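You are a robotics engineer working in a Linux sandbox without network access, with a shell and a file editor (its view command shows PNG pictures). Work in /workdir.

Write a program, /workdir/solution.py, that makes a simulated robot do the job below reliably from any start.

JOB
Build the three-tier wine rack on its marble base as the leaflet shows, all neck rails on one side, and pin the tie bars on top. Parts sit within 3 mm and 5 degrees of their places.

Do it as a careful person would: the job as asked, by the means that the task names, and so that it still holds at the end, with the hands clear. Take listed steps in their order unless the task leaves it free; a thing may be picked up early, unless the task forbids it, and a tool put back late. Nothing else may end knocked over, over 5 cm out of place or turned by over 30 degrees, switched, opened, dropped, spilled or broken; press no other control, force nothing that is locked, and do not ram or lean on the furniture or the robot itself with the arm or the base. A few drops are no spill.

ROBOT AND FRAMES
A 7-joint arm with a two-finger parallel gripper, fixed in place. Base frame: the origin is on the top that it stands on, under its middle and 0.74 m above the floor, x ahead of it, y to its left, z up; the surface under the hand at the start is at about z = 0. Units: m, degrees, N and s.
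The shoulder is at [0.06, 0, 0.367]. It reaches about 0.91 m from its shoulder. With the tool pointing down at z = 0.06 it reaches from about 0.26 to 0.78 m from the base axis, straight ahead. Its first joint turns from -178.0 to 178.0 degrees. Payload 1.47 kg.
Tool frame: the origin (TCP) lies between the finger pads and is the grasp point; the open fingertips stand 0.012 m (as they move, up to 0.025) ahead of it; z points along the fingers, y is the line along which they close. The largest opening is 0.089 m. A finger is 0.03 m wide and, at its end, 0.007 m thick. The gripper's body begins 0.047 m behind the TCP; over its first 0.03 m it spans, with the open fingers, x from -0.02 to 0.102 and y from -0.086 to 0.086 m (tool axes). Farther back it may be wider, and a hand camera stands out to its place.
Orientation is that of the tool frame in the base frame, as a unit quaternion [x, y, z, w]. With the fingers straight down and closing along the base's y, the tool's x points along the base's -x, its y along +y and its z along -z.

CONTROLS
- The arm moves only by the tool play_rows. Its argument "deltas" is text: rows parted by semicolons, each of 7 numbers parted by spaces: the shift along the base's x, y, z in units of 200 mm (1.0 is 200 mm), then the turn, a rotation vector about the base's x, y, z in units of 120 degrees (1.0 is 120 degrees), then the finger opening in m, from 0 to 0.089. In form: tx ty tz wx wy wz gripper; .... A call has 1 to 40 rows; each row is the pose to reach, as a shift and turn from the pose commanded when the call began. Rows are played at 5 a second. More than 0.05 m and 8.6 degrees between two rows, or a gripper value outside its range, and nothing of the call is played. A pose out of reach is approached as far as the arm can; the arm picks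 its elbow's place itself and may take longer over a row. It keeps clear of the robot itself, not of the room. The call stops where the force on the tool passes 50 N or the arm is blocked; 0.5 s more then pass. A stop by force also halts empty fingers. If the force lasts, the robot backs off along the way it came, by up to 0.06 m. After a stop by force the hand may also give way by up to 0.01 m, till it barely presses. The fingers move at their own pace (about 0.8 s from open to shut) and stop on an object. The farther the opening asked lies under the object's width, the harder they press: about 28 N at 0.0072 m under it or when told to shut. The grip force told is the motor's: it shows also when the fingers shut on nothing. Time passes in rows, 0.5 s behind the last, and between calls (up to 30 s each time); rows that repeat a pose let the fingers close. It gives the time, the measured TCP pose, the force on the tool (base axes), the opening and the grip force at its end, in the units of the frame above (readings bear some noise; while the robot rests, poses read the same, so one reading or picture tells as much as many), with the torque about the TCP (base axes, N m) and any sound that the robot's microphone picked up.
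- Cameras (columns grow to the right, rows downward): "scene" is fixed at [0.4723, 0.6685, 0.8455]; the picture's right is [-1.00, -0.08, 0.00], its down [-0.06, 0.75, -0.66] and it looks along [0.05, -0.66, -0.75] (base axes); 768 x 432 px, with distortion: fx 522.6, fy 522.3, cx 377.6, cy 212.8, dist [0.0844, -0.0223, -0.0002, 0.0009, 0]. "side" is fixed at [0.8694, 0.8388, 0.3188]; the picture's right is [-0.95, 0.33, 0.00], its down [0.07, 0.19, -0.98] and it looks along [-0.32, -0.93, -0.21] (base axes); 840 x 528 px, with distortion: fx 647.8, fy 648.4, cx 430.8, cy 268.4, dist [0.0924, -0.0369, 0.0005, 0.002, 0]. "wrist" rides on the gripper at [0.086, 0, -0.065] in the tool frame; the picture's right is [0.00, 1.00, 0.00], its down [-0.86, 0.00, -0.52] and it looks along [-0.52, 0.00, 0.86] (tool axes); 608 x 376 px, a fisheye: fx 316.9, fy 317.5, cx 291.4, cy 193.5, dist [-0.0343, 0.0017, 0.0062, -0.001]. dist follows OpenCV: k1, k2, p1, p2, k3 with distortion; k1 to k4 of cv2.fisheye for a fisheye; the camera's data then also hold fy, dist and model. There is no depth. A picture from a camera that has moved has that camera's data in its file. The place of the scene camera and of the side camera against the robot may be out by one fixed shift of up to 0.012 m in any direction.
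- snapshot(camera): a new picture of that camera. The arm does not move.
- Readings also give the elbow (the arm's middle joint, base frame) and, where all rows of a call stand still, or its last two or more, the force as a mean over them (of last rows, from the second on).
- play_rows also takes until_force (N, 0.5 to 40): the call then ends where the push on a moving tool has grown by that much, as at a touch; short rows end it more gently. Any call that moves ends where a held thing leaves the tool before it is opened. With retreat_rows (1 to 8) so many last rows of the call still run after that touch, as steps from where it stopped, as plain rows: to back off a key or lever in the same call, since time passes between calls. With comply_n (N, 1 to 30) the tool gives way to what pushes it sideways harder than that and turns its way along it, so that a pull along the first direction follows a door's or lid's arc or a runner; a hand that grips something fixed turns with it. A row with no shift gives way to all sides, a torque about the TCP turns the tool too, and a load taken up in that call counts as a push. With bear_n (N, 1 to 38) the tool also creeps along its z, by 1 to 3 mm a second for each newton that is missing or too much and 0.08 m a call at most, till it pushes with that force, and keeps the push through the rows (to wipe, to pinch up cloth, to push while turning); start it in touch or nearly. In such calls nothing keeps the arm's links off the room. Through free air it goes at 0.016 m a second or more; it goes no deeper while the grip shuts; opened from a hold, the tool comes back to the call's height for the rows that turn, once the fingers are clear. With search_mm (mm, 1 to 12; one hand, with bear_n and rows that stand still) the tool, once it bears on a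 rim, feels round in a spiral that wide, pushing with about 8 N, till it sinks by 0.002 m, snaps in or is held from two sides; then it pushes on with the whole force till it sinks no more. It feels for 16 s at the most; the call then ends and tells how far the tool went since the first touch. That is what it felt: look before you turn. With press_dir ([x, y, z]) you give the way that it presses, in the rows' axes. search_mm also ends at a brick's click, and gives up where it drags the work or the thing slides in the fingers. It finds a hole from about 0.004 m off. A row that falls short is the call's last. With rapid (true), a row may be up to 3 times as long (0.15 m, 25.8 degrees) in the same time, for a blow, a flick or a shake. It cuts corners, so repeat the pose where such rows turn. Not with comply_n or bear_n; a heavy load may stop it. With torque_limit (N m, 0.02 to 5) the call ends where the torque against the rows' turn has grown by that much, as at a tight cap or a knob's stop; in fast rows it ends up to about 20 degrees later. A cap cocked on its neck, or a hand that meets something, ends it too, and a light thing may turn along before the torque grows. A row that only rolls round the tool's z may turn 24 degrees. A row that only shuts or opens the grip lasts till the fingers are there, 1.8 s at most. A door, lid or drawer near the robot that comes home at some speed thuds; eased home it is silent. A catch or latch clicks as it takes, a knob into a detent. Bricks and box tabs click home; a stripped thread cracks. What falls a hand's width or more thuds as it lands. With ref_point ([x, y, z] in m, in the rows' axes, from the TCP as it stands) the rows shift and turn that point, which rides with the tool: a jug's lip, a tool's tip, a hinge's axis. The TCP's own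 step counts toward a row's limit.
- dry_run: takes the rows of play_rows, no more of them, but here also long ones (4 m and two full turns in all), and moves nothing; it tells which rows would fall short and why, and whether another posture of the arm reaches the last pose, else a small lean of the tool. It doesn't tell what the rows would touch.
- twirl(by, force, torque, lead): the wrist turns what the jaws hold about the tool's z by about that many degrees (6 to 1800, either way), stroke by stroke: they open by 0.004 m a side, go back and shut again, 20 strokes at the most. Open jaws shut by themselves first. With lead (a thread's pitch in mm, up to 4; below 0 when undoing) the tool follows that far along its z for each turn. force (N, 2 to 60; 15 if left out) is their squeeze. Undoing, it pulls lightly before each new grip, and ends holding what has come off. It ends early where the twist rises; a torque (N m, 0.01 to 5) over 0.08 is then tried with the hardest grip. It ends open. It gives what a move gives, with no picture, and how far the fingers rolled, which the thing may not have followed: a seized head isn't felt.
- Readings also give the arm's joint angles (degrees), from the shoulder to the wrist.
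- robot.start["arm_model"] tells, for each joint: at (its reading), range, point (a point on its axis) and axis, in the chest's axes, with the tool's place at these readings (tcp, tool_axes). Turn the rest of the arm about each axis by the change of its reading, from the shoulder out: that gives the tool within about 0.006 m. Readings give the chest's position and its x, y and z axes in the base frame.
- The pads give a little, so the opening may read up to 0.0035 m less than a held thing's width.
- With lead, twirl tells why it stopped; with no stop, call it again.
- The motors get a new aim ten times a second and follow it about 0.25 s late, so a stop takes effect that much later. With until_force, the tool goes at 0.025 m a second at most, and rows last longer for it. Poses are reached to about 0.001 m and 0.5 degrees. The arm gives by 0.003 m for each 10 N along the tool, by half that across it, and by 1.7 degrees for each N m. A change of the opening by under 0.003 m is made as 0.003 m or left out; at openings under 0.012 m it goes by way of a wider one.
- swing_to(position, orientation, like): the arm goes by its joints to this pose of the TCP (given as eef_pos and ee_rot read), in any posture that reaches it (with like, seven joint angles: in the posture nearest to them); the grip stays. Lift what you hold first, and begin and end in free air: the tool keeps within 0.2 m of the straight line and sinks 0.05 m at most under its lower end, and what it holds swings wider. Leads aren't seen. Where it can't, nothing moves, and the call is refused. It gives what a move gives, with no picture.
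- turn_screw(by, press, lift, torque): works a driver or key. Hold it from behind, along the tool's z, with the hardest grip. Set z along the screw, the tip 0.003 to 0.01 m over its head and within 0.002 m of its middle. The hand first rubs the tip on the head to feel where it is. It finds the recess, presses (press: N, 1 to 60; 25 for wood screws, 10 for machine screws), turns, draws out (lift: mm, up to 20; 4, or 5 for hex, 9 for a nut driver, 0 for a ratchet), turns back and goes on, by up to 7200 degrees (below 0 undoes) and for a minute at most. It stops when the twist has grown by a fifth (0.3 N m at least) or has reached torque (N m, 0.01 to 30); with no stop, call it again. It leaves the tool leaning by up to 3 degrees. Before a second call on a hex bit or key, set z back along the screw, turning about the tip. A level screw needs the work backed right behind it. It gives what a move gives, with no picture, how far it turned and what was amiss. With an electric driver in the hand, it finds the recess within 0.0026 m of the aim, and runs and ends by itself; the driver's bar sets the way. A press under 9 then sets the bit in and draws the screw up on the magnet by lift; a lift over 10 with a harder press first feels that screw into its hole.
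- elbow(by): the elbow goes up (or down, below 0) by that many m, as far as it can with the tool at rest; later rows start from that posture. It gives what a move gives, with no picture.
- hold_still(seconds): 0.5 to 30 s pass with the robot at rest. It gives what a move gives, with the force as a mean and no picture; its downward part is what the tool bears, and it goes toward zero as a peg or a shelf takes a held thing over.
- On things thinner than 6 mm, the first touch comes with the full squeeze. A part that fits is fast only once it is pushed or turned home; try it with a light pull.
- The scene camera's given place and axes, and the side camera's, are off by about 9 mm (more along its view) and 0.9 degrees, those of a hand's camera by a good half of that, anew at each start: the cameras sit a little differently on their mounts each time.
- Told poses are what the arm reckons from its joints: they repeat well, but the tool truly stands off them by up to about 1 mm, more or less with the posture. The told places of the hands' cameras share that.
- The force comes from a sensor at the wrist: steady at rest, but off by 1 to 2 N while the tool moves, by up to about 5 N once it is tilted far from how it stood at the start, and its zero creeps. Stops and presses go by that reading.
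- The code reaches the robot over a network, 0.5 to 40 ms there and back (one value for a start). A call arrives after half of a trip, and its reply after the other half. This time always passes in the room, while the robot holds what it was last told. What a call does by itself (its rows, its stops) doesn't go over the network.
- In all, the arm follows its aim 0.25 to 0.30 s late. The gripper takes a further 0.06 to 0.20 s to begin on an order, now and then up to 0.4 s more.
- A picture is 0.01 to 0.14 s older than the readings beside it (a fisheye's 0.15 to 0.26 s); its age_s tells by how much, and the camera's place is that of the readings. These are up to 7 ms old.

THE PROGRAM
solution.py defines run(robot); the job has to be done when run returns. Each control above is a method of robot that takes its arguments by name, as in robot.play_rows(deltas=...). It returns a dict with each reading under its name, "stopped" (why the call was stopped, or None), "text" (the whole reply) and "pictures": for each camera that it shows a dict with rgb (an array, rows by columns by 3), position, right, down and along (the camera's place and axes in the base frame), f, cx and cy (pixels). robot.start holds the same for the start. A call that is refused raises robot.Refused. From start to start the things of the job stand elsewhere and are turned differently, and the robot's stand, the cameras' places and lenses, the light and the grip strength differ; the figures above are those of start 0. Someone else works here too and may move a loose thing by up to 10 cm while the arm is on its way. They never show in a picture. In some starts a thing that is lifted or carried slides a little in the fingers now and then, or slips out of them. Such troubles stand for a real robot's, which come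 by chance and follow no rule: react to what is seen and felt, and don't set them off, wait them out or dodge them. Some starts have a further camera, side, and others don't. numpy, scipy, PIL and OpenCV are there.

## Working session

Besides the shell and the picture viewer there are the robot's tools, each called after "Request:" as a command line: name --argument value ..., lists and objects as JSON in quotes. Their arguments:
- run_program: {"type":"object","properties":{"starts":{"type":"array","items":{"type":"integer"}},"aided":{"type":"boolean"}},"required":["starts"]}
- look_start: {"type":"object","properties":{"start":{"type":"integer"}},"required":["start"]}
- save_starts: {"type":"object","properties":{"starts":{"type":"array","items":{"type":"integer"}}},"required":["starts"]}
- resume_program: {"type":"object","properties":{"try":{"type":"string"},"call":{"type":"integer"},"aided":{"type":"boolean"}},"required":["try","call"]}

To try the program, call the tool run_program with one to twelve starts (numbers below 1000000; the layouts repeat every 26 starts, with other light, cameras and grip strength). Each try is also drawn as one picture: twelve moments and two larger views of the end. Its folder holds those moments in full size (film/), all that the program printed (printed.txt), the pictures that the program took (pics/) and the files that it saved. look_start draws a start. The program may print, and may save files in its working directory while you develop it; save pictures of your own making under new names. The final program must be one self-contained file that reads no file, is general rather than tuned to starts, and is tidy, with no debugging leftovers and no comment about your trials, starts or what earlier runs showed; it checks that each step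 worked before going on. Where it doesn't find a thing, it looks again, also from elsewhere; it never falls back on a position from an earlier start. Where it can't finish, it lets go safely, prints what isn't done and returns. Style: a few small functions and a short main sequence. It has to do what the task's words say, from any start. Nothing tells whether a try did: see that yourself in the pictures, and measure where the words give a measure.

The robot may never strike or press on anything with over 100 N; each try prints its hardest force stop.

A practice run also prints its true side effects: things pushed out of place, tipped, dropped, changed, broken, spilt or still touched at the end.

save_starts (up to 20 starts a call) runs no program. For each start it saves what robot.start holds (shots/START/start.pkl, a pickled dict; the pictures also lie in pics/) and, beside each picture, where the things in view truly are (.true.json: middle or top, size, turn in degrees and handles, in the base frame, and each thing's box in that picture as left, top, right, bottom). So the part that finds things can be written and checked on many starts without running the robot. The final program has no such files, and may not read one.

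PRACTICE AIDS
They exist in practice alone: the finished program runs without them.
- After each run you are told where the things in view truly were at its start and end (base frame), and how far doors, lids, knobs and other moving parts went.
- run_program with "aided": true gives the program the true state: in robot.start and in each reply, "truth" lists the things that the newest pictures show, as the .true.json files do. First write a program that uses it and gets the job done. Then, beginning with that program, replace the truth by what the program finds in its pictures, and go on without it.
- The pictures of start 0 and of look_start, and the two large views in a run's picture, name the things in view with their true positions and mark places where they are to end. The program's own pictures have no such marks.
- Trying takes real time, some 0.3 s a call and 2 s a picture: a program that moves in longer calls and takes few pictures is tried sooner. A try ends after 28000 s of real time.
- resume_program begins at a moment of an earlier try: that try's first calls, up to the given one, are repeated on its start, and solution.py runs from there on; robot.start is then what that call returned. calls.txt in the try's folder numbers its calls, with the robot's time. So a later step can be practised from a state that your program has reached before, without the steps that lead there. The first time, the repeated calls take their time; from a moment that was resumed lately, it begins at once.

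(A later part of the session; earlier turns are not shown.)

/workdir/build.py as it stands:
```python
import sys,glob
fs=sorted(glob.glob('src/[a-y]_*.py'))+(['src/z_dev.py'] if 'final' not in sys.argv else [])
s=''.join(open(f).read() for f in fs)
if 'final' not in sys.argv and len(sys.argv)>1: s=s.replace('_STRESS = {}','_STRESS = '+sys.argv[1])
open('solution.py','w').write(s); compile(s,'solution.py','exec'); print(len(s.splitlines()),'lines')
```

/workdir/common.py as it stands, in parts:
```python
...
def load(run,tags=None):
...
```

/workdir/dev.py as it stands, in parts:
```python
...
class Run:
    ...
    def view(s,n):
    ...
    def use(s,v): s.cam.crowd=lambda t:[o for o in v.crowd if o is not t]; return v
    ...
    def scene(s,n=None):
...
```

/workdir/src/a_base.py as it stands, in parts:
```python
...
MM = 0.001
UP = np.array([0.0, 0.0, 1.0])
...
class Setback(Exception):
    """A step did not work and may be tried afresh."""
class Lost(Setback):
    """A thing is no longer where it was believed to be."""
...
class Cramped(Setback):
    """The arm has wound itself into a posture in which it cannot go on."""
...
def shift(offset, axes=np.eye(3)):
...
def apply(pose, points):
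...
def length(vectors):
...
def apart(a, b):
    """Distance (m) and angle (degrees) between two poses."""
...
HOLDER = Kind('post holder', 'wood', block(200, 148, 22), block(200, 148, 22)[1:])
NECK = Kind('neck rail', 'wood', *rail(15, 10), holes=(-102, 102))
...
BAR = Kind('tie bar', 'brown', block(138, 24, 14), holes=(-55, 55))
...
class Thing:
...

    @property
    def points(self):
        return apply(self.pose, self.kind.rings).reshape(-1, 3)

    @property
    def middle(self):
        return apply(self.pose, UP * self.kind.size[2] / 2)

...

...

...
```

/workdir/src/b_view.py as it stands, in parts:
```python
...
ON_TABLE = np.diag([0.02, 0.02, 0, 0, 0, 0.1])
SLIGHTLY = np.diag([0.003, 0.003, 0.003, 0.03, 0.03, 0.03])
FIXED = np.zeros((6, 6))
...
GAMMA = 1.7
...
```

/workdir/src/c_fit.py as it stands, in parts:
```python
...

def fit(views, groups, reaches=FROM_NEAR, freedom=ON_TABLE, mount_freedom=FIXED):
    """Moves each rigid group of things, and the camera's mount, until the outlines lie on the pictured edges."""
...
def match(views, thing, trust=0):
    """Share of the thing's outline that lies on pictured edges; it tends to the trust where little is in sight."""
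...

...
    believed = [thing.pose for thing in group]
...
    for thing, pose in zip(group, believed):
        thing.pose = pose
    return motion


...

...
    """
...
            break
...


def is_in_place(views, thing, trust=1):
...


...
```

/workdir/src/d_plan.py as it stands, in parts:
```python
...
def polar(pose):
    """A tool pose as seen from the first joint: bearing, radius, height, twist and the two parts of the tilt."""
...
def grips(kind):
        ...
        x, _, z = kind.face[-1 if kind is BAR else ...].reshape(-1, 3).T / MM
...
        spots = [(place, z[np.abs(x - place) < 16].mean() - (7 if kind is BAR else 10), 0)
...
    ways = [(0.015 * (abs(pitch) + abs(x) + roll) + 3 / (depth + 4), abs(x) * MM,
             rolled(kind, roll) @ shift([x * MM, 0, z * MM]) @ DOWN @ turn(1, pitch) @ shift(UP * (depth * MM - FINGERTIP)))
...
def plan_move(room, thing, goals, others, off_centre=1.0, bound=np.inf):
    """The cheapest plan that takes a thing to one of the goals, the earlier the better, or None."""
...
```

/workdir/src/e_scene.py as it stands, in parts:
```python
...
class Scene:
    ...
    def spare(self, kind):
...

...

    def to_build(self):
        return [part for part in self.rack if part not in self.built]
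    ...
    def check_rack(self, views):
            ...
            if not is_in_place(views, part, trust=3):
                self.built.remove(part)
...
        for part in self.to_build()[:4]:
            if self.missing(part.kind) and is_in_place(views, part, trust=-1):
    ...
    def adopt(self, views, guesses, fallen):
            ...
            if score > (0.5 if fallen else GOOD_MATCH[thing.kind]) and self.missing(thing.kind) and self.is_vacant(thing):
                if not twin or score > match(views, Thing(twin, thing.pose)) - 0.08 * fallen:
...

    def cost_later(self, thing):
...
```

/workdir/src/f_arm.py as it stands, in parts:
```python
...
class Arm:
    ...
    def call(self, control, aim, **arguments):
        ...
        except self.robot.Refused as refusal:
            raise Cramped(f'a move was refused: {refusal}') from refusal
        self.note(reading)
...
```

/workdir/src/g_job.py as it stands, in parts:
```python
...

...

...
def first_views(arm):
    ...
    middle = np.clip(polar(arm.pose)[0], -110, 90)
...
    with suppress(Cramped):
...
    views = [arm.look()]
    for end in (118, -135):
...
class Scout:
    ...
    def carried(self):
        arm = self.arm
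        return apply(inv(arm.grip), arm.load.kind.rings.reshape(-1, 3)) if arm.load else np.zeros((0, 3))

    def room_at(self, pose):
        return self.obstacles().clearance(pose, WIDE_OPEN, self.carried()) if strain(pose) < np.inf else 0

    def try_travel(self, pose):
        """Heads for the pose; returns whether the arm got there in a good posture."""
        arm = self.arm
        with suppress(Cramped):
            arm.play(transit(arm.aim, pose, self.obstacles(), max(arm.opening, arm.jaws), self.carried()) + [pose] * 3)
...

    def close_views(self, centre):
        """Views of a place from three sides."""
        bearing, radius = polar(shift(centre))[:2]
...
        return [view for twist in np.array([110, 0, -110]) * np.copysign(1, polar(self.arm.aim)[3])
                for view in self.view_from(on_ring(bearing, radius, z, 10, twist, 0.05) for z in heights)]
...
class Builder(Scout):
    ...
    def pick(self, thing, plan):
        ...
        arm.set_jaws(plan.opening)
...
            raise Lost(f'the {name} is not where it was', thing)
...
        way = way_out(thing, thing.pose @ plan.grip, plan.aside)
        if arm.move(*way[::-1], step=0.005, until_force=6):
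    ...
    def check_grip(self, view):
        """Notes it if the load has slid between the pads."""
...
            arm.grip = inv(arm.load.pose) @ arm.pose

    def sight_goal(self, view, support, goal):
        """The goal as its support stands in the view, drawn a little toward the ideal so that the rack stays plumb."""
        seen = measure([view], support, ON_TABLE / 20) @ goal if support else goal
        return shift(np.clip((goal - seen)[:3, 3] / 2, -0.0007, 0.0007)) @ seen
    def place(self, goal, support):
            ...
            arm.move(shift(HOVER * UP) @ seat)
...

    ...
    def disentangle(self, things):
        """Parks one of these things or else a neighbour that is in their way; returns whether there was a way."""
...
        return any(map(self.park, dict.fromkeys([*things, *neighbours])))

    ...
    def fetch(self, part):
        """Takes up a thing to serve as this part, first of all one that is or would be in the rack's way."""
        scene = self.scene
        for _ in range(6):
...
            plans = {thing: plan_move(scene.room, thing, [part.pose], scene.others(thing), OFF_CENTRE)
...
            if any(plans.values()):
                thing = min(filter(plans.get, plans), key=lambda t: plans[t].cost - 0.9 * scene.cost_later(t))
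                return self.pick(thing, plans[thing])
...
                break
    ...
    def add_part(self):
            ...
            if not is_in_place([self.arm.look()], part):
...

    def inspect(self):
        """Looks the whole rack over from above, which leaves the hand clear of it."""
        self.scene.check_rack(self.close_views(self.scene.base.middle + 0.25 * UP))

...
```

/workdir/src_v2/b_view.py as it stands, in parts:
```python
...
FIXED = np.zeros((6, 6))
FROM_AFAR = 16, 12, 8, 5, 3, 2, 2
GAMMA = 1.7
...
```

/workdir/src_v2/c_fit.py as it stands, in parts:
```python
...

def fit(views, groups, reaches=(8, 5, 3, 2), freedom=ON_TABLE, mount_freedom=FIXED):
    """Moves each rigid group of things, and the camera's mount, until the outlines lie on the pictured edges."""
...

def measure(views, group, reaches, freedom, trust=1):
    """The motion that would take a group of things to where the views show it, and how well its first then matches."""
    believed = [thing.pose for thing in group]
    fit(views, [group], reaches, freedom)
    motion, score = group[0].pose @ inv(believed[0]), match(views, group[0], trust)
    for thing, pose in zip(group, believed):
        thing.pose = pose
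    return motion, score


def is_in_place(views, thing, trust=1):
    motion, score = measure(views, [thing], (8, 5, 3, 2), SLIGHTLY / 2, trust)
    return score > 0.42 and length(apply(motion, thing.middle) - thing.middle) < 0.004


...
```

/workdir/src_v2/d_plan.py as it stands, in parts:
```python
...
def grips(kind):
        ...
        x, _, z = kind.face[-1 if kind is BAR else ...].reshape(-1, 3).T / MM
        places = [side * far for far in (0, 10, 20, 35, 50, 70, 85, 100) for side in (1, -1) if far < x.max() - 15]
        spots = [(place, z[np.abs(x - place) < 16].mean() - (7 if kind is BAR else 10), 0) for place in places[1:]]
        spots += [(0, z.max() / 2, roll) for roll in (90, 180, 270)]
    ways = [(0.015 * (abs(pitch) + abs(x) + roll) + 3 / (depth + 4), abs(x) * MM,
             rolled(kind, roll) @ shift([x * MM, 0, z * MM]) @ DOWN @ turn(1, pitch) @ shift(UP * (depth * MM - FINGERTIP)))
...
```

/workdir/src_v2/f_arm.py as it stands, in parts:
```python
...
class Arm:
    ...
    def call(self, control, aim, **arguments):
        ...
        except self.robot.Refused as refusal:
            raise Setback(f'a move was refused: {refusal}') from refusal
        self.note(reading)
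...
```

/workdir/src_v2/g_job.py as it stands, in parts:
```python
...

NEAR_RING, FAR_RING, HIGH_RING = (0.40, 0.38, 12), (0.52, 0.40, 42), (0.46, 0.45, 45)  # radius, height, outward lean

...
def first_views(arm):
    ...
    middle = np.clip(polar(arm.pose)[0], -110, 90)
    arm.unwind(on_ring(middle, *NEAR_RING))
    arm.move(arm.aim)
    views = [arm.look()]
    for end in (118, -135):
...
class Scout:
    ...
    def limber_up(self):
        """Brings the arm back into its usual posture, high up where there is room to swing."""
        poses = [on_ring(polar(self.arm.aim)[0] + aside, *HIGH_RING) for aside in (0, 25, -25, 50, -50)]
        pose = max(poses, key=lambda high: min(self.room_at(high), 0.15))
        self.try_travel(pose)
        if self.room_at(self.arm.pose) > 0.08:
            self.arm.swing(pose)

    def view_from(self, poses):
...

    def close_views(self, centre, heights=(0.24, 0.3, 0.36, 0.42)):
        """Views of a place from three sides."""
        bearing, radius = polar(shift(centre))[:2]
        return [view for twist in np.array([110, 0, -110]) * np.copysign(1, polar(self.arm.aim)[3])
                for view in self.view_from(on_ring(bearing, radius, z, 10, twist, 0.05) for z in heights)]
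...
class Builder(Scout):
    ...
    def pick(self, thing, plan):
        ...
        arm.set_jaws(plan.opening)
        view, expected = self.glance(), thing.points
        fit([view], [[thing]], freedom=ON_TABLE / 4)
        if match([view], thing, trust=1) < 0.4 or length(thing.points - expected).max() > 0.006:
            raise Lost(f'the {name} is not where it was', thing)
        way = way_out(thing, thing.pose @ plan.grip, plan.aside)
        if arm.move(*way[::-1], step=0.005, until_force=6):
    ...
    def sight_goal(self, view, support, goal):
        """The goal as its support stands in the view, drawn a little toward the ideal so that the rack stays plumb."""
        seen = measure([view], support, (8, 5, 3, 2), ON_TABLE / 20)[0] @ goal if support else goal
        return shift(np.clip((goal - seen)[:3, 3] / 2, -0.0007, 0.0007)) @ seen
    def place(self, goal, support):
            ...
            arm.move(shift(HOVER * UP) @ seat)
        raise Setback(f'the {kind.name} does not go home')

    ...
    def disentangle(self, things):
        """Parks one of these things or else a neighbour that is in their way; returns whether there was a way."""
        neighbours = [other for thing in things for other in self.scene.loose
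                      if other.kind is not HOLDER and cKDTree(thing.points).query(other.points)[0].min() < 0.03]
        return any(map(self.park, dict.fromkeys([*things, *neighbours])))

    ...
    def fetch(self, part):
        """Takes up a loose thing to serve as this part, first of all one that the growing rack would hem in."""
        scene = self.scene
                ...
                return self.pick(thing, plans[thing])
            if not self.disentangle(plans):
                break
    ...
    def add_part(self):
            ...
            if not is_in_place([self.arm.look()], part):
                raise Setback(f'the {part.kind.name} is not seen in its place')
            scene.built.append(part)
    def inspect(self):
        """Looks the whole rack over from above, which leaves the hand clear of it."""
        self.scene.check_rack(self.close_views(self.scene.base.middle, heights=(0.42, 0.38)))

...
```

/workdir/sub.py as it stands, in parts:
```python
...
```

View /workdir/v/a.png

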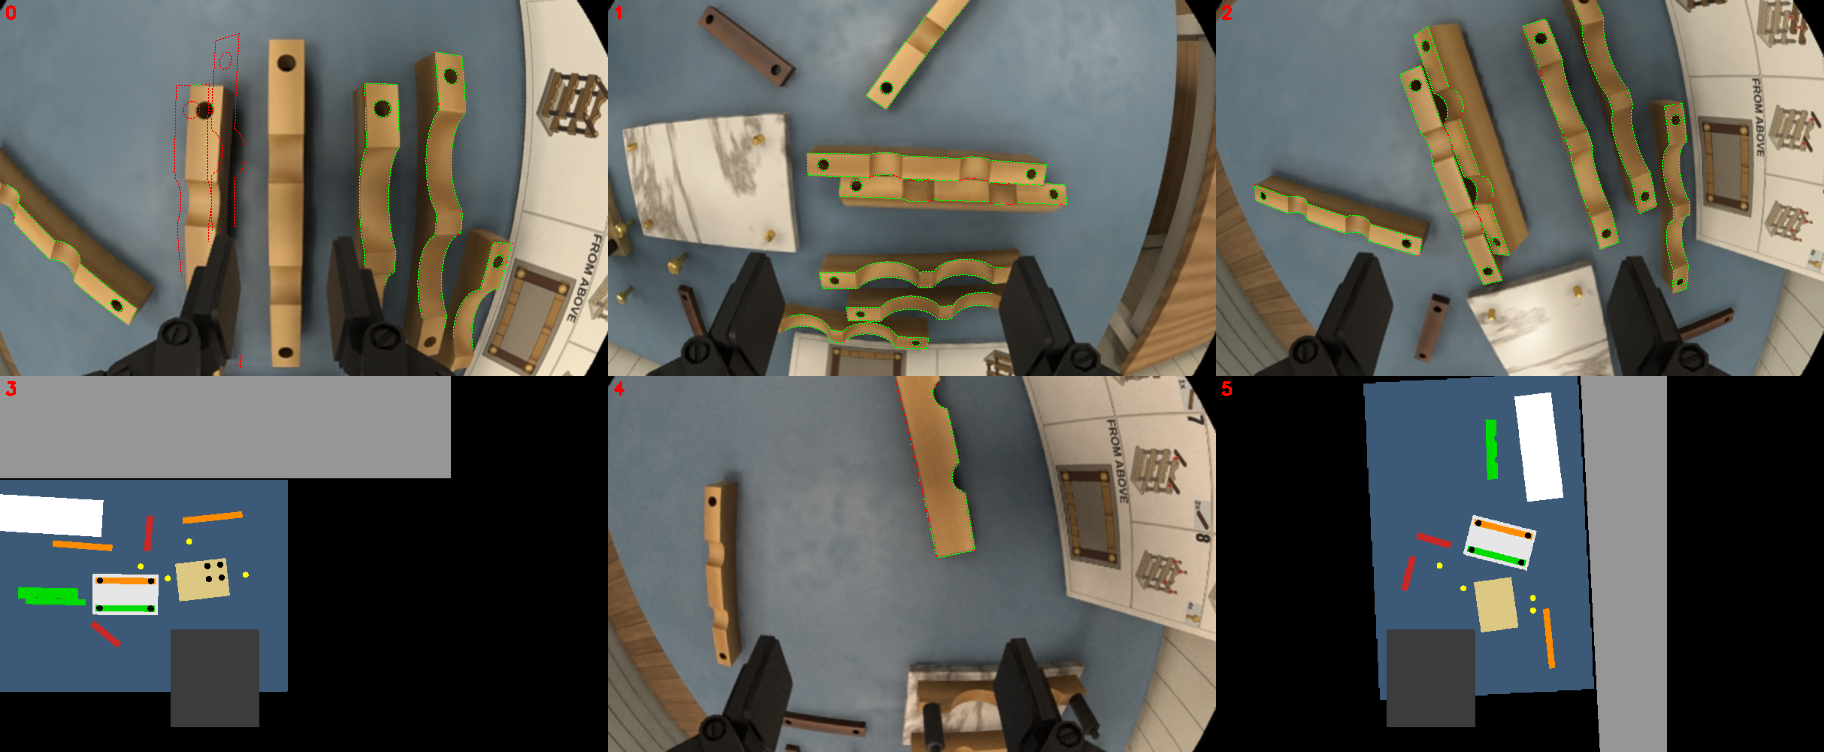

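```bash
cd /workdir && grep -c "def locate" src/c_fit.py; cat > e.py <<'E'
from sub import *
sub(C,'''def measure(views, group, reaches, freedom, trust=1):
    """The motion that would take a group of things to where the views show it, and how well its first then matches."""
    believed = [thing.pose for thing in group]
    fit(views, [group], reaches, freedom)
    motion, score = group[0].pose @ inv(believed[0]), match(views, group[0], trust)
    for thing, pose in zip(group, believed):
        thing.pose = pose
    return motion, score


def is_in_place(views, thing, trust=1):
    motion, score = measure(views, [thing], (8, 5, 3, 2), SLIGHTLY / 2, trust)
    return score > 0.42 and length(apply(motion, thing.middle) - thing.middle) < 0.004
''','''def measure(views, group, freedom):
    """The motion that would take a rigid group of things to where the views show it."""
    believed = [thing.pose for thing in group]
    fit(views, [group], freedom=freedom)
    motion = group[0].pose @ inv(believed[0])
    for thing, pose in zip(group, believed):
        thing.pose = pose
    return motion


def locate(views, thing, freedom, reaches=FROM_NEAR, trust=0):
    """The thing as the views show it, and how well that matches.

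    Long edges look alike all along, so a level thing that matches poorly is also tried shifted lengthwise.
    """
    believed, axis, options = thing.pose, thing.long_axis, []
    for offset in (0, 5, -5, 10, -10, 15, -15, 20, -20):
        thing.pose = shift(offset * MM * axis) @ believed
        fit(views, [[thing]], reaches, freedom)
        options.append((match(views, thing) - 0.07 * bool(offset), replace(thing), match(views, thing, trust)))
        if options[0][0] > 0.85 or abs(axis[2]) > 0.5:
            break
    thing.pose = believed
    return max(options, key=lambda option: option[0])[1:]


def is_in_place(views, thing, trust=1):
    seen, score = locate(views, thing, SLIGHTLY / 2, trust=trust)
    return score > 0.42 and length(seen.middle - thing.middle) < 0.004
''')
sub(C,"def fit(views, groups, reaches=(8, 5, 3, 2),","def fit(views, groups, reaches=FROM_NEAR,")
sub(B,"FROM_AFAR = 16, 12, 8, 5, 3, 2, 2","FROM_NEAR, FROM_AFAR = (8, 5, 3, 2), (16, 12, 8, 5, 3, 2, 2)  # how many pixels off each round of a fit looks for edges")
sub(A,'''    @property
    def upright(self):''','''    @property
    def long_axis(self):
        return self.pose[:3, np.argmax(self.kind.size)]

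    @property
    def upright(self):''')
sub(E_,'''                if not twin or score > match(views, Thing(twin, thing.pose)) - 0.08 * fallen:
                    self.loose.append(thing)
''','''                if not twin or score > match(views, Thing(twin, thing.pose)) - 0.08 * fallen:
                    self.loose.append(locate(views, thing, ON_TABLE)[0])
''')
sub(E_,'''                self.built.remove(part)
''','''                self.built.remove(part)
                self.adopt(views, [locate(views, part, SLIGHTLY, FROM_AFAR)[0]], fallen=False)
''')
sub(E_,'''    def to_build(self):''','''    def near(self, thing, distance):
        """The loose parts that come this near to a thing."""
        tree = cKDTree(thing.points)
        return [other for other in self.loose if other.kind is not HOLDER and tree.query(other.points)[0].min() < distance]

    def to_build(self):''')
sub(G,'''        view, expected = self.glance(), thing.points
        fit([view], [[thing]], freedom=ON_TABLE / 4)
        if match([view], thing, trust=1) < 0.4 or length(thing.points - expected).max() > 0.006:
            raise Lost(f'the {name} is not where it was', thing)
''','''        seen, score = locate([self.glance()], thing, ON_TABLE / 4, trust=1)
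        if score < 0.4 or length(seen.points - thing.points).max() > 0.006:
            raise Lost(f'the {name} is not where it was', thing)
        thing.pose = seen.pose
''')
sub(G,'''        arm, points = self.arm, self.arm.load.points
        between_pads = np.kron(np.eye(2), arm.pose[:3, :3]) * [0.01, 0.001, 0.01, 0, 0.1, 0]
        motion, score = measure([view], [arm.load], FROM_AFAR, SLIGHTLY, trust=0)
        if score > 0.42 and length((apply(motion, points) - points) @ arm.pose[:3, 0:3:2]).mean() > 0.0025:
            fit([view], [[arm.load]], FROM_AFAR, between_pads)
            arm.grip = inv(arm.load.pose) @ arm.pose
''','''        arm, axes = self.arm, self.arm.pose[:3, :3]
        seen, score = locate([view], arm.load, SLIGHTLY, FROM_AFAR)
        if score > 0.42 and length((seen.points - arm.load.points) @ axes[:, ::2]).mean() > 0.0025:
            between_pads = np.kron(np.eye(2), axes) * [0.01, 0.001, 0.01, 0, 0.1, 0]
            arm.load.pose = locate([view], arm.load, between_pads, FROM_AFAR)[0].pose
            arm.grip = inv(arm.load.pose) @ arm.pose
''')
sub(G,"measure([view], support, (8, 5, 3, 2), ON_TABLE / 20)[0] @ goal","measure([view], support, ON_TABLE / 20) @ goal")
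sub(G,"raise Setback(f'the {kind.name} does not go home')","raise Lost(f'the {kind.name} does not go home', Thing(kind, goal))")
sub(G,"raise Setback(f'the {part.kind.name} is not seen in its place')","raise Lost(f'the {part.kind.name} is not seen in its place', part)")
sub(G,'''    def close_views(self, centre, heights=(0.24, 0.3, 0.36, 0.42)):
        """Views of a place from three sides."""
        bearing, radius = polar(shift(centre))[:2]
''','''    def close_views(self, centre):
        """Views of a place from three sides."""
        bearing, radius = polar(shift(centre))[:2]
        heights = (0.24, 0.3, 0.36, 0.42) if centre[2] < 0.18 else (0.42, 0.38)
''')
sub(G,"self.close_views(self.scene.base.middle, heights=(0.42, 0.38))","self.close_views(self.scene.base.middle + 0.25 * UP)")
sub(G,'''        neighbours = [other for thing in things for other in self.scene.loose
                      if other.kind is not HOLDER and cKDTree(thing.points).query(other.points)[0].min() < 0.03]
''','''        neighbours = [other for thing in things for other in self.scene.near(thing, 0.03)]
''')
sub(G,'''            plans = {thing: plan_move(scene.room, thing, [part.pose], scene.others(thing), OFF_CENTRE)
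                     for thing in scene.spare(part.kind)}
''','''            things = scene.near(part, 0.01) or scene.spare(part.kind)
            plans = {thing: plan_move(scene.room, thing, [part.pose], scene.others(thing), OFF_CENTRE)
                     for thing in things if thing.kind is part.kind}
''')
sub(G,"if not self.disentangle(plans):","if not self.disentangle(things):")
sub(G,'"""Takes up a loose thing to serve as this part, first of all one that the growing rack would hem in."""','"""Takes up a thing to serve as this part, first of all one that is or would be in the rack\'s way."""')
# posture
sub(G,"NEAR_RING, FAR_RING, HIGH_RING = (0.40, 0.38, 12), (0.52, 0.40, 42), (0.46, 0.45, 45)  # radius, height, outward lean",
"""NEAR_RING, FAR_RING = (0.40, 0.38, 12), (0.52, 0.40, 42)  # the tool's radius, height and outward lean
WRIST_RING, SHOULDER_RING = (0.46, 0.45, 45), (0.42, 0.50, -10)  # where these joints swing round with little sway""")
sub(G,'''    arm.unwind(on_ring(middle, *NEAR_RING))
    arm.move(arm.aim)
''','''    arm.unwind(on_ring(middle, *SHOULDER_RING))
    with suppress(Cramped):
        arm.swing(on_ring(middle, *NEAR_RING))
    arm.move(on_ring(middle, *NEAR_RING))
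''')
sub(G,'''        poses = [on_ring(polar(self.arm.aim)[0] + aside, *HIGH_RING) for aside in (0, 25, -25, 50, -50)]
        pose = max(poses, key=lambda high: min(self.room_at(high), 0.15))
        self.try_travel(pose)
        if self.room_at(self.arm.pose) > 0.08:
            self.arm.swing(pose)
''','''        arm = self.arm
        for bearing in polar(arm.aim)[0] + np.array(sorted(range(-120, 121, 20), key=abs)):
            if min(self.room_at(on_ring(bearing, radius, 0.42, 30)) for radius in (0.46, 0.62)) > 0.07:
                start = on_ring(bearing, *WRIST_RING if arm.wrist_flipped else SHOULDER_RING)
                self.try_travel(start)
                if apart(arm.pose, start)[0] < 0.06:
                    with suppress(Cramped):
                        return arm.swing(on_ring(bearing, 0.5, 0.42, 30))
        raise Cramped('the arm cannot be unwound')
''')
sub(F,"raise Setback(f'a move was refused: {refusal}')","raise Cramped(f'a move was refused: {refusal}')")
sub(D,'''        places = [side * far for far in (0, 10, 20, 35, 50, 70, 85, 100) for side in (1, -1) if far < x.max() - 15]
        spots = [(place, z[np.abs(x - place) < 16].mean() - (7 if kind is BAR else 10), 0) for place in places[1:]]
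        spots += [(0, z.max() / 2, roll) for roll in (90, 180, 270)]
''','''        fars = [far for far in (0, 10, 20, 35, 50, 66, 85, 100, 110, 118) if far < x.max() + 1]
        spots = [(place, z[np.abs(x - place) < 16].mean() - (7 if kind is BAR else 10), 0)
                 for far in fars for place in {far, -far}]
        spots += [(place, z.max() / 2, roll) for far in fars[::3] for place in {far, -far} for roll in (90, 180, 270)
                  if z[np.abs(x - place) < 12].max() > z.max() - 1]
''')
E
python3 e.py; python3 build.py; python3 -c "import mujoco" 2>&1 | tail -1; cat > t18.py <<'E'
from t15 import *
r=Run(230)
for n,k in ((378,'loose'),(384,'held'),(390,'built')):
    v=r.use(r.view(n)); t=min((x for x in v.crowd if x.kind is BAR),key=lambda x:length(x.middle-v.tool[:3,3]))
    for F,R in ((ON_TABLE/4,FROM_NEAR),(SLIGHTLY,FROM_AFAR),(SLIGHTLY/2,FROM_NEAR)):
        t0=time.time(); s,m=locate([v],t,F,R); print(n,np.round((s.middle-t.middle)*1000,1),round(m,2),round(time.time()-t0,1),end=' | ')
    print()
sc=Run(228).scene()
for t in sc.spare(NECK): unravel(sc,t)
sc=Run(229).scene(); unravel(sc,sc.spare(NECK)[0])
E
python3 t18.py
```

```text
0
1393 lines
378 [ 9.4 -5.   0. ] 0.95 0.2 | 378 [ 9.6 -5.1  0.3] 0.95 0.3 | 378 [ 9.1 -4.9 -0.3] 0.94 0.2 | 
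384 [11.  -0.4 -0. ] 0.85 0.2 | 384 [11.2 -0.4  0.5] 0.85 0.3 | 384 [11.  -0.4  0.3] 0.84 0.2 | 
390 [11.5 -0.2  0. ] 0.84 0.2 | 390 [11.7 -0.3  0.6] 0.87 0.3 | 390 [11.5 -0.2  0.3] 0.86 0.2 | 
neck rail [0.252 0.679 0.02 ] up 1.00 later 0.90
neck rail [0.284 0.71  0.023] up 0.80 later 1.70
neck rail [ 0.859 -0.199  0.011] up 0.00 later 1.80
   None 8.2 s
```

```bash
cd /workdir; ls; wc -l src/*.py; cat build.py; cat src/a_base.py src/b_view.py
```

```text
ba0.py
build.py
cal.pkl
calls.py
common.py
dev.py
dry.py
e.py
ev.py
exp_tail.py
explib.py
geo.py
kin.py
m0.npy
meas.py
meas2.py
mont.py
o1.txt
o2.txt
pics
plot_layouts.py
runs
scenes.pkl
shots
solution.py
src
src_v0
src_v1
src_v2
start0
stats.py
sub.py
t1.py
t10.py
t11.py
t12.py
t13.py
t14.py
t15.py
t16.py
t17.py
t18.py
t2.py
t3.py
t4.py
t5.py
t6.py
t7.py
t8.py
t9.py
v
  161 src/a_base.py
   62 src/arm0.py
  136 src/b_view.py
  119 src/c_fit.py
  305 src/d_plan.py
  185 src/e_scene.py
   84 src/f_arm.py
  319 src/g_job.py
   84 src/z_dev.py
 1455 total
import sys,glob
fs=sorted(glob.glob('src/[a-y]_*.py'))+(['src/z_dev.py'] if 'final' not in sys.argv else [])
s=''.join(open(f).read() for f in fs)
if 'final' not in sys.argv and len(sys.argv)>1: s=s.replace('_STRESS = {}','_STRESS = '+sys.argv[1])
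open('solution.py','w').write(s); compile(s,'solution.py','exec'); print(len(s.splitlines()),'lines')
"""Builds the three-tier wine rack on its marble base, guided by the wrist camera and by touch."""
from contextlib import suppress
from dataclasses import dataclass, replace
from functools import cache
from itertools import islice, product

import cv2
import numpy as np
from numpy.linalg import inv
from scipy.spatial import cKDTree
from scipy.spatial.transform import Rotation
from scipy.special import expit

MM = 0.001
UP = np.array([0.0, 0.0, 1.0])
FLAT = np.array([1.0, 1.0, 0.0])


class Setback(Exception):
    """A step did not work and may be tried afresh."""


class Lost(Setback):
    """A thing is no longer where it was believed to be."""

    def __init__(self, reason, thing):
        super().__init__(reason)
        self.thing = thing


class Cramped(Setback):
    """The arm has wound itself into a posture in which it cannot go on."""


class Stuck(Exception):
    """The job cannot go on."""


# ---------------------------------------------------------------- frames

def turn(axis, degrees):
    """Pose turned about its x (0), y (1) or z (2) axis."""
    c, s = np.cos(np.radians(degrees)), np.sin(np.radians(degrees))
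    i, j = (axis + 1) % 3, (axis + 2) % 3
    pose = np.eye(4)
    pose[i, i], pose[i, j], pose[j, i], pose[j, j] = c, -s, s, c
    return pose


def shift(offset, axes=np.eye(3)):
    pose = np.eye(4)
    pose[:3, :3], pose[:3, 3] = axes, offset
    return pose


def nudge(step, about=np.zeros(3)):
    """Motion by a shift (step[:3]) and a rotation vector (step[3:]) about a point."""
    return shift(about + step[:3], Rotation.from_rotvec(step[3:]).as_matrix()) @ shift(-about)


def apply(pose, points):
    return np.asarray(points) @ pose[:3, :3].T + pose[:3, 3]


def heading(vector):
    return np.degrees(np.arctan2(vector[1], vector[0]))


def length(vectors):
    return np.linalg.norm(vectors, axis=-1)


def apart(a, b):
    """Distance (m) and angle (degrees) between two poses."""
    cosine = (np.sum(a[:3, :3] * b[:3, :3]) - 1) / 2
    return length(a[:3, 3] - b[:3, 3]), np.degrees(np.arccos(np.clip(cosine, -1, 1)))


# ---------------------------------------------------------------- the parts

def dense(line, step):
    """The polyline with points at most a step apart."""
    line = np.array(line, float)
    pieces = [np.linspace(a, b, int(length(b - a) / step) + 2)[:-1] for a, b in zip(line, line[1:])]
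    return np.concatenate(pieces + [line[-1:]])


def block(size_x, size_y, height, step=8):
    """Shapes are stacks of closed rings, sized in mm, with the origin in the middle of the foot."""
    ring = dense(np.array([(-1, -1), (1, -1), (1, 1), (-1, 1), (-1, -1)]) * [size_x / 2, size_y / 2], step)
    return MM * np.array([np.insert(ring, 2, z, axis=1) for z in (0, height)])


def lathe(*profile):
    angle = np.linspace(0, 2 * np.pi, 25)
    return MM * np.array([np.c_[r * np.cos(angle), r * np.sin(angle), 0 * angle + z] for r, z in dense(profile, 12)])


def rail(half_notch, depth):
    """A rail's shape and its notched top face."""
    radius = (half_notch ** 2 + depth ** 2) / (2 * depth)
    x = np.linspace(-half_notch, half_notch, 13)
    z = 40 - depth + radius - np.sqrt(radius ** 2 - x ** 2)
    top = dense([(-118, 40), *zip(x - 43, z), *zip(x + 43, z), (118, 40)], 8)
    side = np.r_[top, dense([(118, 40), (118, 0), (-118, 0), (-118, 40)], 8)]
    rings = MM * np.array([np.insert(side, 1, y, axis=1) for y in (-11, 11)])
    return rings, rings[:, :len(top)].swapaxes(0, 1)


class Kind:
    """A sort of part; its face is the surface whose outline shows best while it stands upright."""

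    def __init__(self, name, colour, rings, face=None, holes=(), is_round=False):
        self.name, self.colour, self.rings, self.is_round = name, colour, rings, is_round
        self.face = rings if face is None else face
        self.size = np.ptp(rings, axis=(0, 1))
        self.holes = np.array([(x * MM, 0, self.size[2]) for x in holes])


BASE = Kind('marble base', 'pale', block(260, 160, 20), block(259, 159, 18.9)[1:])
HOLDER = Kind('post holder', 'wood', block(200, 148, 22), block(200, 148, 22)[1:])
NECK = Kind('neck rail', 'wood', *rail(15, 10), holes=(-102, 102))
BELLY = Kind('belly rail', 'wood', *rail(35, 22), holes=(-102, 102))
BAR = Kind('tie bar', 'brown', block(138, 24, 14), holes=(-55, 55))
POST = Kind('post', 'black', lathe((2.8, 0), (5, 3), (5, 15), (11, 15), (11, 77), (5, 77), (5, 89), (2.8, 92)),
            is_round=True)
PIN = Kind('pin', 'brass', lathe((2.8, 0), (5, 3), (5, 29.5), (10.5, 29.5), (10.5, 40.5), (7.2, 44)), is_round=True)
LEAFLET = Kind('leaflet', 'pale', block(420, 302, 2))
WALL = Kind('wall', 'pale', block(1000, 4000, 2000, 500))
SILL = Kind('window sill', 'pale', block(1054, 4000, 45, 500))
RIM = lathe((5.4, 0))[0]
SOCKETS = MM * np.array(list(product((-78, -26, 26, 78), (-52, 0, 52), (7,))))


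@dataclass(eq=False)
class Thing:
    kind: Kind
    pose: np.ndarray

    @property
    def points(self):
        return apply(self.pose, self.kind.rings).reshape(-1, 3)

    @property
    def middle(self):
        return apply(self.pose, UP * self.kind.size[2] / 2)

    @property
    def long_axis(self):
        return self.pose[:3, np.argmax(self.kind.size)]

    @property
    def upright(self):
        return self.pose[2, 2] > 0.8

    @property
    def figure(self):
        """The shape that pictures are compared with, in the thing's own frame."""
        return self.kind.face if self.upright else self.kind.rings


# ---------------------------------------------------------------- pictures

FINGER = ((0, 7, 25), (0, 7, 6), (0, 12, 4), (0, 14, -12), (4, 22, -18), (4, 35, -32), (4, 43, -62))  # inner, outer, z
CONTRASTS = {'pale': [(1, 0, 0)], 'wood': [(1, 0, -1)], 'brown': [(1.5, -0.8, -1), (0, -0.7, 0)],
             'brass': [(0.4, 0, -1)], 'black': [(-0.4, -0.4, -0.2)]}  # colour mixes that fall at a material's edge
ON_TABLE = np.diag([0.02, 0.02, 0, 0, 0, 0.1])
SLIGHTLY = np.diag([0.003, 0.003, 0.003, 0.03, 0.03, 0.03])
FIXED = np.zeros((6, 6))
FROM_NEAR, FROM_AFAR = (8, 5, 3, 2), (16, 12, 8, 5, 3, 2, 2)  # how many pixels off each round of a fit looks for edges
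GAMMA = 1.7


def fingers(opening):
    """The shapes of both fingers in the tool frame."""
    drawn_back = 0.055 - np.sqrt(0.055 ** 2 - (opening / 2 - 0.009) ** 2)
    rings = MM * np.array([[(-15, a, z), (-15, b, z), (15, b, z), (15, a, z), (-15, a, z)] for a, b, z in FINGER])
    rings += [0, opening / 2, -drawn_back]
    return rings, rings * [1, -1, 1]


def sample(image, pixels):
    """The image's values at an array of pixel positions."""
    shape = pixels.shape[:-1]
    grid = np.float32(pixels).reshape(shape[0], -1, 2)
    return cv2.remap(image, grid, None, cv2.INTER_LINEAR).reshape(shape + image.shape[2:])


def paint(canvas, rings):
    """Fills the silhouette of a shape whose rings are given in pixels."""
    rings = np.int32(np.round(rings * 16))
    quads = np.stack([rings[:-1, :-1], rings[:-1, 1:], rings[1:, 1:], rings[1:, :-1]], 2).reshape(-1, 4, 2)
    for polygon in (rings[0], rings[-1], *quads):
        cv2.fillPoly(canvas, [polygon], 1, shift=4)
    return canvas


def grow(mask, cells):
    return cv2.dilate(np.uint8(mask), cv2.getStructuringElement(cv2.MORPH_ELLIPSE, (2 * cells + 1,) * 2))


def tones(rgb):
    """Lightness, warmth and greenness on a log scale."""
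    red, green, blue = np.moveaxis(np.log(rgb + 6), -1, 0)
    return np.stack([green, red - blue, green - (red + blue) / 2], -1)


class Camera:
    """What all wrist pictures share: the table's tones, the correction of the mount and the things that may hide others."""

    def __init__(self, picture):
        found = tones(cv2.blur(np.float32(picture['rgb']), (5, 5))).reshape(-1, 3)
        found = found[found[:, 0] > 3.9]
        self.table = np.median(found[found[:, 1] < np.percentile(found[:, 1], 5) + 0.17], 0)
        self.mount, self.crowd = np.eye(4), lambda thing: []


class View:
    """One picture of the wrist camera."""

    def __init__(self, camera, picture, tool, opening):
        self.camera, self.tool, self.opening = camera, tool, opening
        axes = np.array([picture['right'], picture['down'], picture['along']]).T
        self.told = shift(picture['position'], Rotation.from_matrix(axes).as_matrix())
        self.focus = np.array([picture['f'], picture['fy']])
        self.centre = np.array([picture['cx'], picture['cy']])
        self.angles = np.linspace(0, 1.5, 300)
        self.radii = self.angles * np.polyval([*picture['dist'][::-1], 1], self.angles ** 2)
        self.rgb = cv2.GaussianBlur(np.float32(picture['rgb']), (0, 0), 0.6)
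        self.mask()

    @property
    def pose(self):
        return self.told @ self.camera.mount

    def mask(self):
        """Blanks out the rim of the lens and the fingers."""
        rows, columns = np.indices(self.rgb.shape[:2])
        hidden = np.uint8(np.hypot(columns - self.centre[0], rows - self.centre[1]) > 1.01 * self.focus[0])
        hidden[[0, -1]] = hidden[:, [0, -1]] = 1
        for finger in fingers(self.opening):
            paint(hidden, self.project(apply(self.tool, finger)))
        self.sight = 1 - grow(hidden, 5)

    def project(self, points):
        local = apply(inv(self.pose), points)
        off_axis = length(local[..., :2]) + 1e-12
        radius = np.interp(np.arctan2(off_axis, local[..., 2]), self.angles, self.radii)
        return self.centre + self.focus * local[..., :2] * (radius / off_axis)[..., None]

    def in_sight(self, pixels):
        return sample(self.sight, pixels) > 0

    def unhidden(self, points, thing):
        """Which of the thing's points do not lie behind the box of another one."""
        clear = np.ones(len(points), bool)
        for other in self.camera.crowd(thing):
            start = (points - other.middle) @ other.pose[:3, :3]
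            way = (self.told[:3, 3] - points) @ other.pose[:3, :3] + 1e-9
            middle, half = -start / way, np.abs(other.kind.size / 2 / way)
            clear &= (middle - half).max(1, initial=0) > (middle + half).min(1, initial=1)
        return clear

    def likeness(self, colour, pixels):
        """From 0 to 1, how well these pixels suit a material."""
        light, warm, green = np.moveaxis(tones(sample(self.rgb, pixels)) - self.camera.table, -1, 0)
        table = expit((0.2 - warm) / 0.03) * expit((0.45 - light) / 0.05) * expit((0.08 - green) / 0.015)
        black = expit((-0.4 - light) / 0.1) * expit((0.58 - warm) / 0.04)
        brown = expit((-0.03 - green) / 0.01) * expit((0.15 - light) / 0.08)
        others = {'pale': expit((light + 0.1) / 0.08) * expit((0.54 - warm) / 0.03),
                  'wood': expit((warm - 0.53) / 0.04) * expit(green / 0.012) * expit((light + 0.5) / 0.2),
                  'brown': brown, 'black': black, 'brass': (1 - black) * (1 - brown)}
        return table if colour == 'table' else (1 - table) * others[colour]


def outline(view, thing, zoom=4):
    """Pixels in sight along the thing's expected outline and holes, their outward normals and their points in space."""
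    points = apply(thing.pose, thing.figure)
    pixels = view.project(points)
    low, high = np.clip([pixels.min((0, 1)) - 2, pixels.max((0, 1)) + 2], 0, view.rgb.shape[1::-1])
    canvas = paint(np.zeros(np.int32((high - low) * zoom + 1)[::-1], np.uint8), (pixels - low) * zoom)
    points = points.reshape(-1, 3)
    for hole in thing.kind.holes if thing.upright else ():
        rim = apply(thing.pose, hole + RIM)
        cv2.fillPoly(canvas, [np.int32((view.project(rim) - low) * zoom * 16)], 0, shift=4)
        points = np.r_[points, rim]
    lines = [c[:, 0] for c in cv2.findContours(canvas, cv2.RETR_LIST, cv2.CHAIN_APPROX_NONE)[0] if len(c) > 30]
    if not lines:
        return np.zeros((0, 2)), np.zeros((0, 2)), np.zeros((0, 3))
    edge = np.concatenate([c[::6] for c in lines]) / zoom + low
    along = np.concatenate([(np.roll(c, -5, 0) - np.roll(c, 5, 0))[::6] for c in lines])
    normals = along[:, ::-1] * [-1, 1] / np.maximum(length(along), 1)[:, None]
    points = points[cKDTree(view.project(points)).query(edge)[1]]
    seen = view.in_sight(edge) & view.unhidden(points, thing)
    return edge[seen], normals[seen], points[seen]
```

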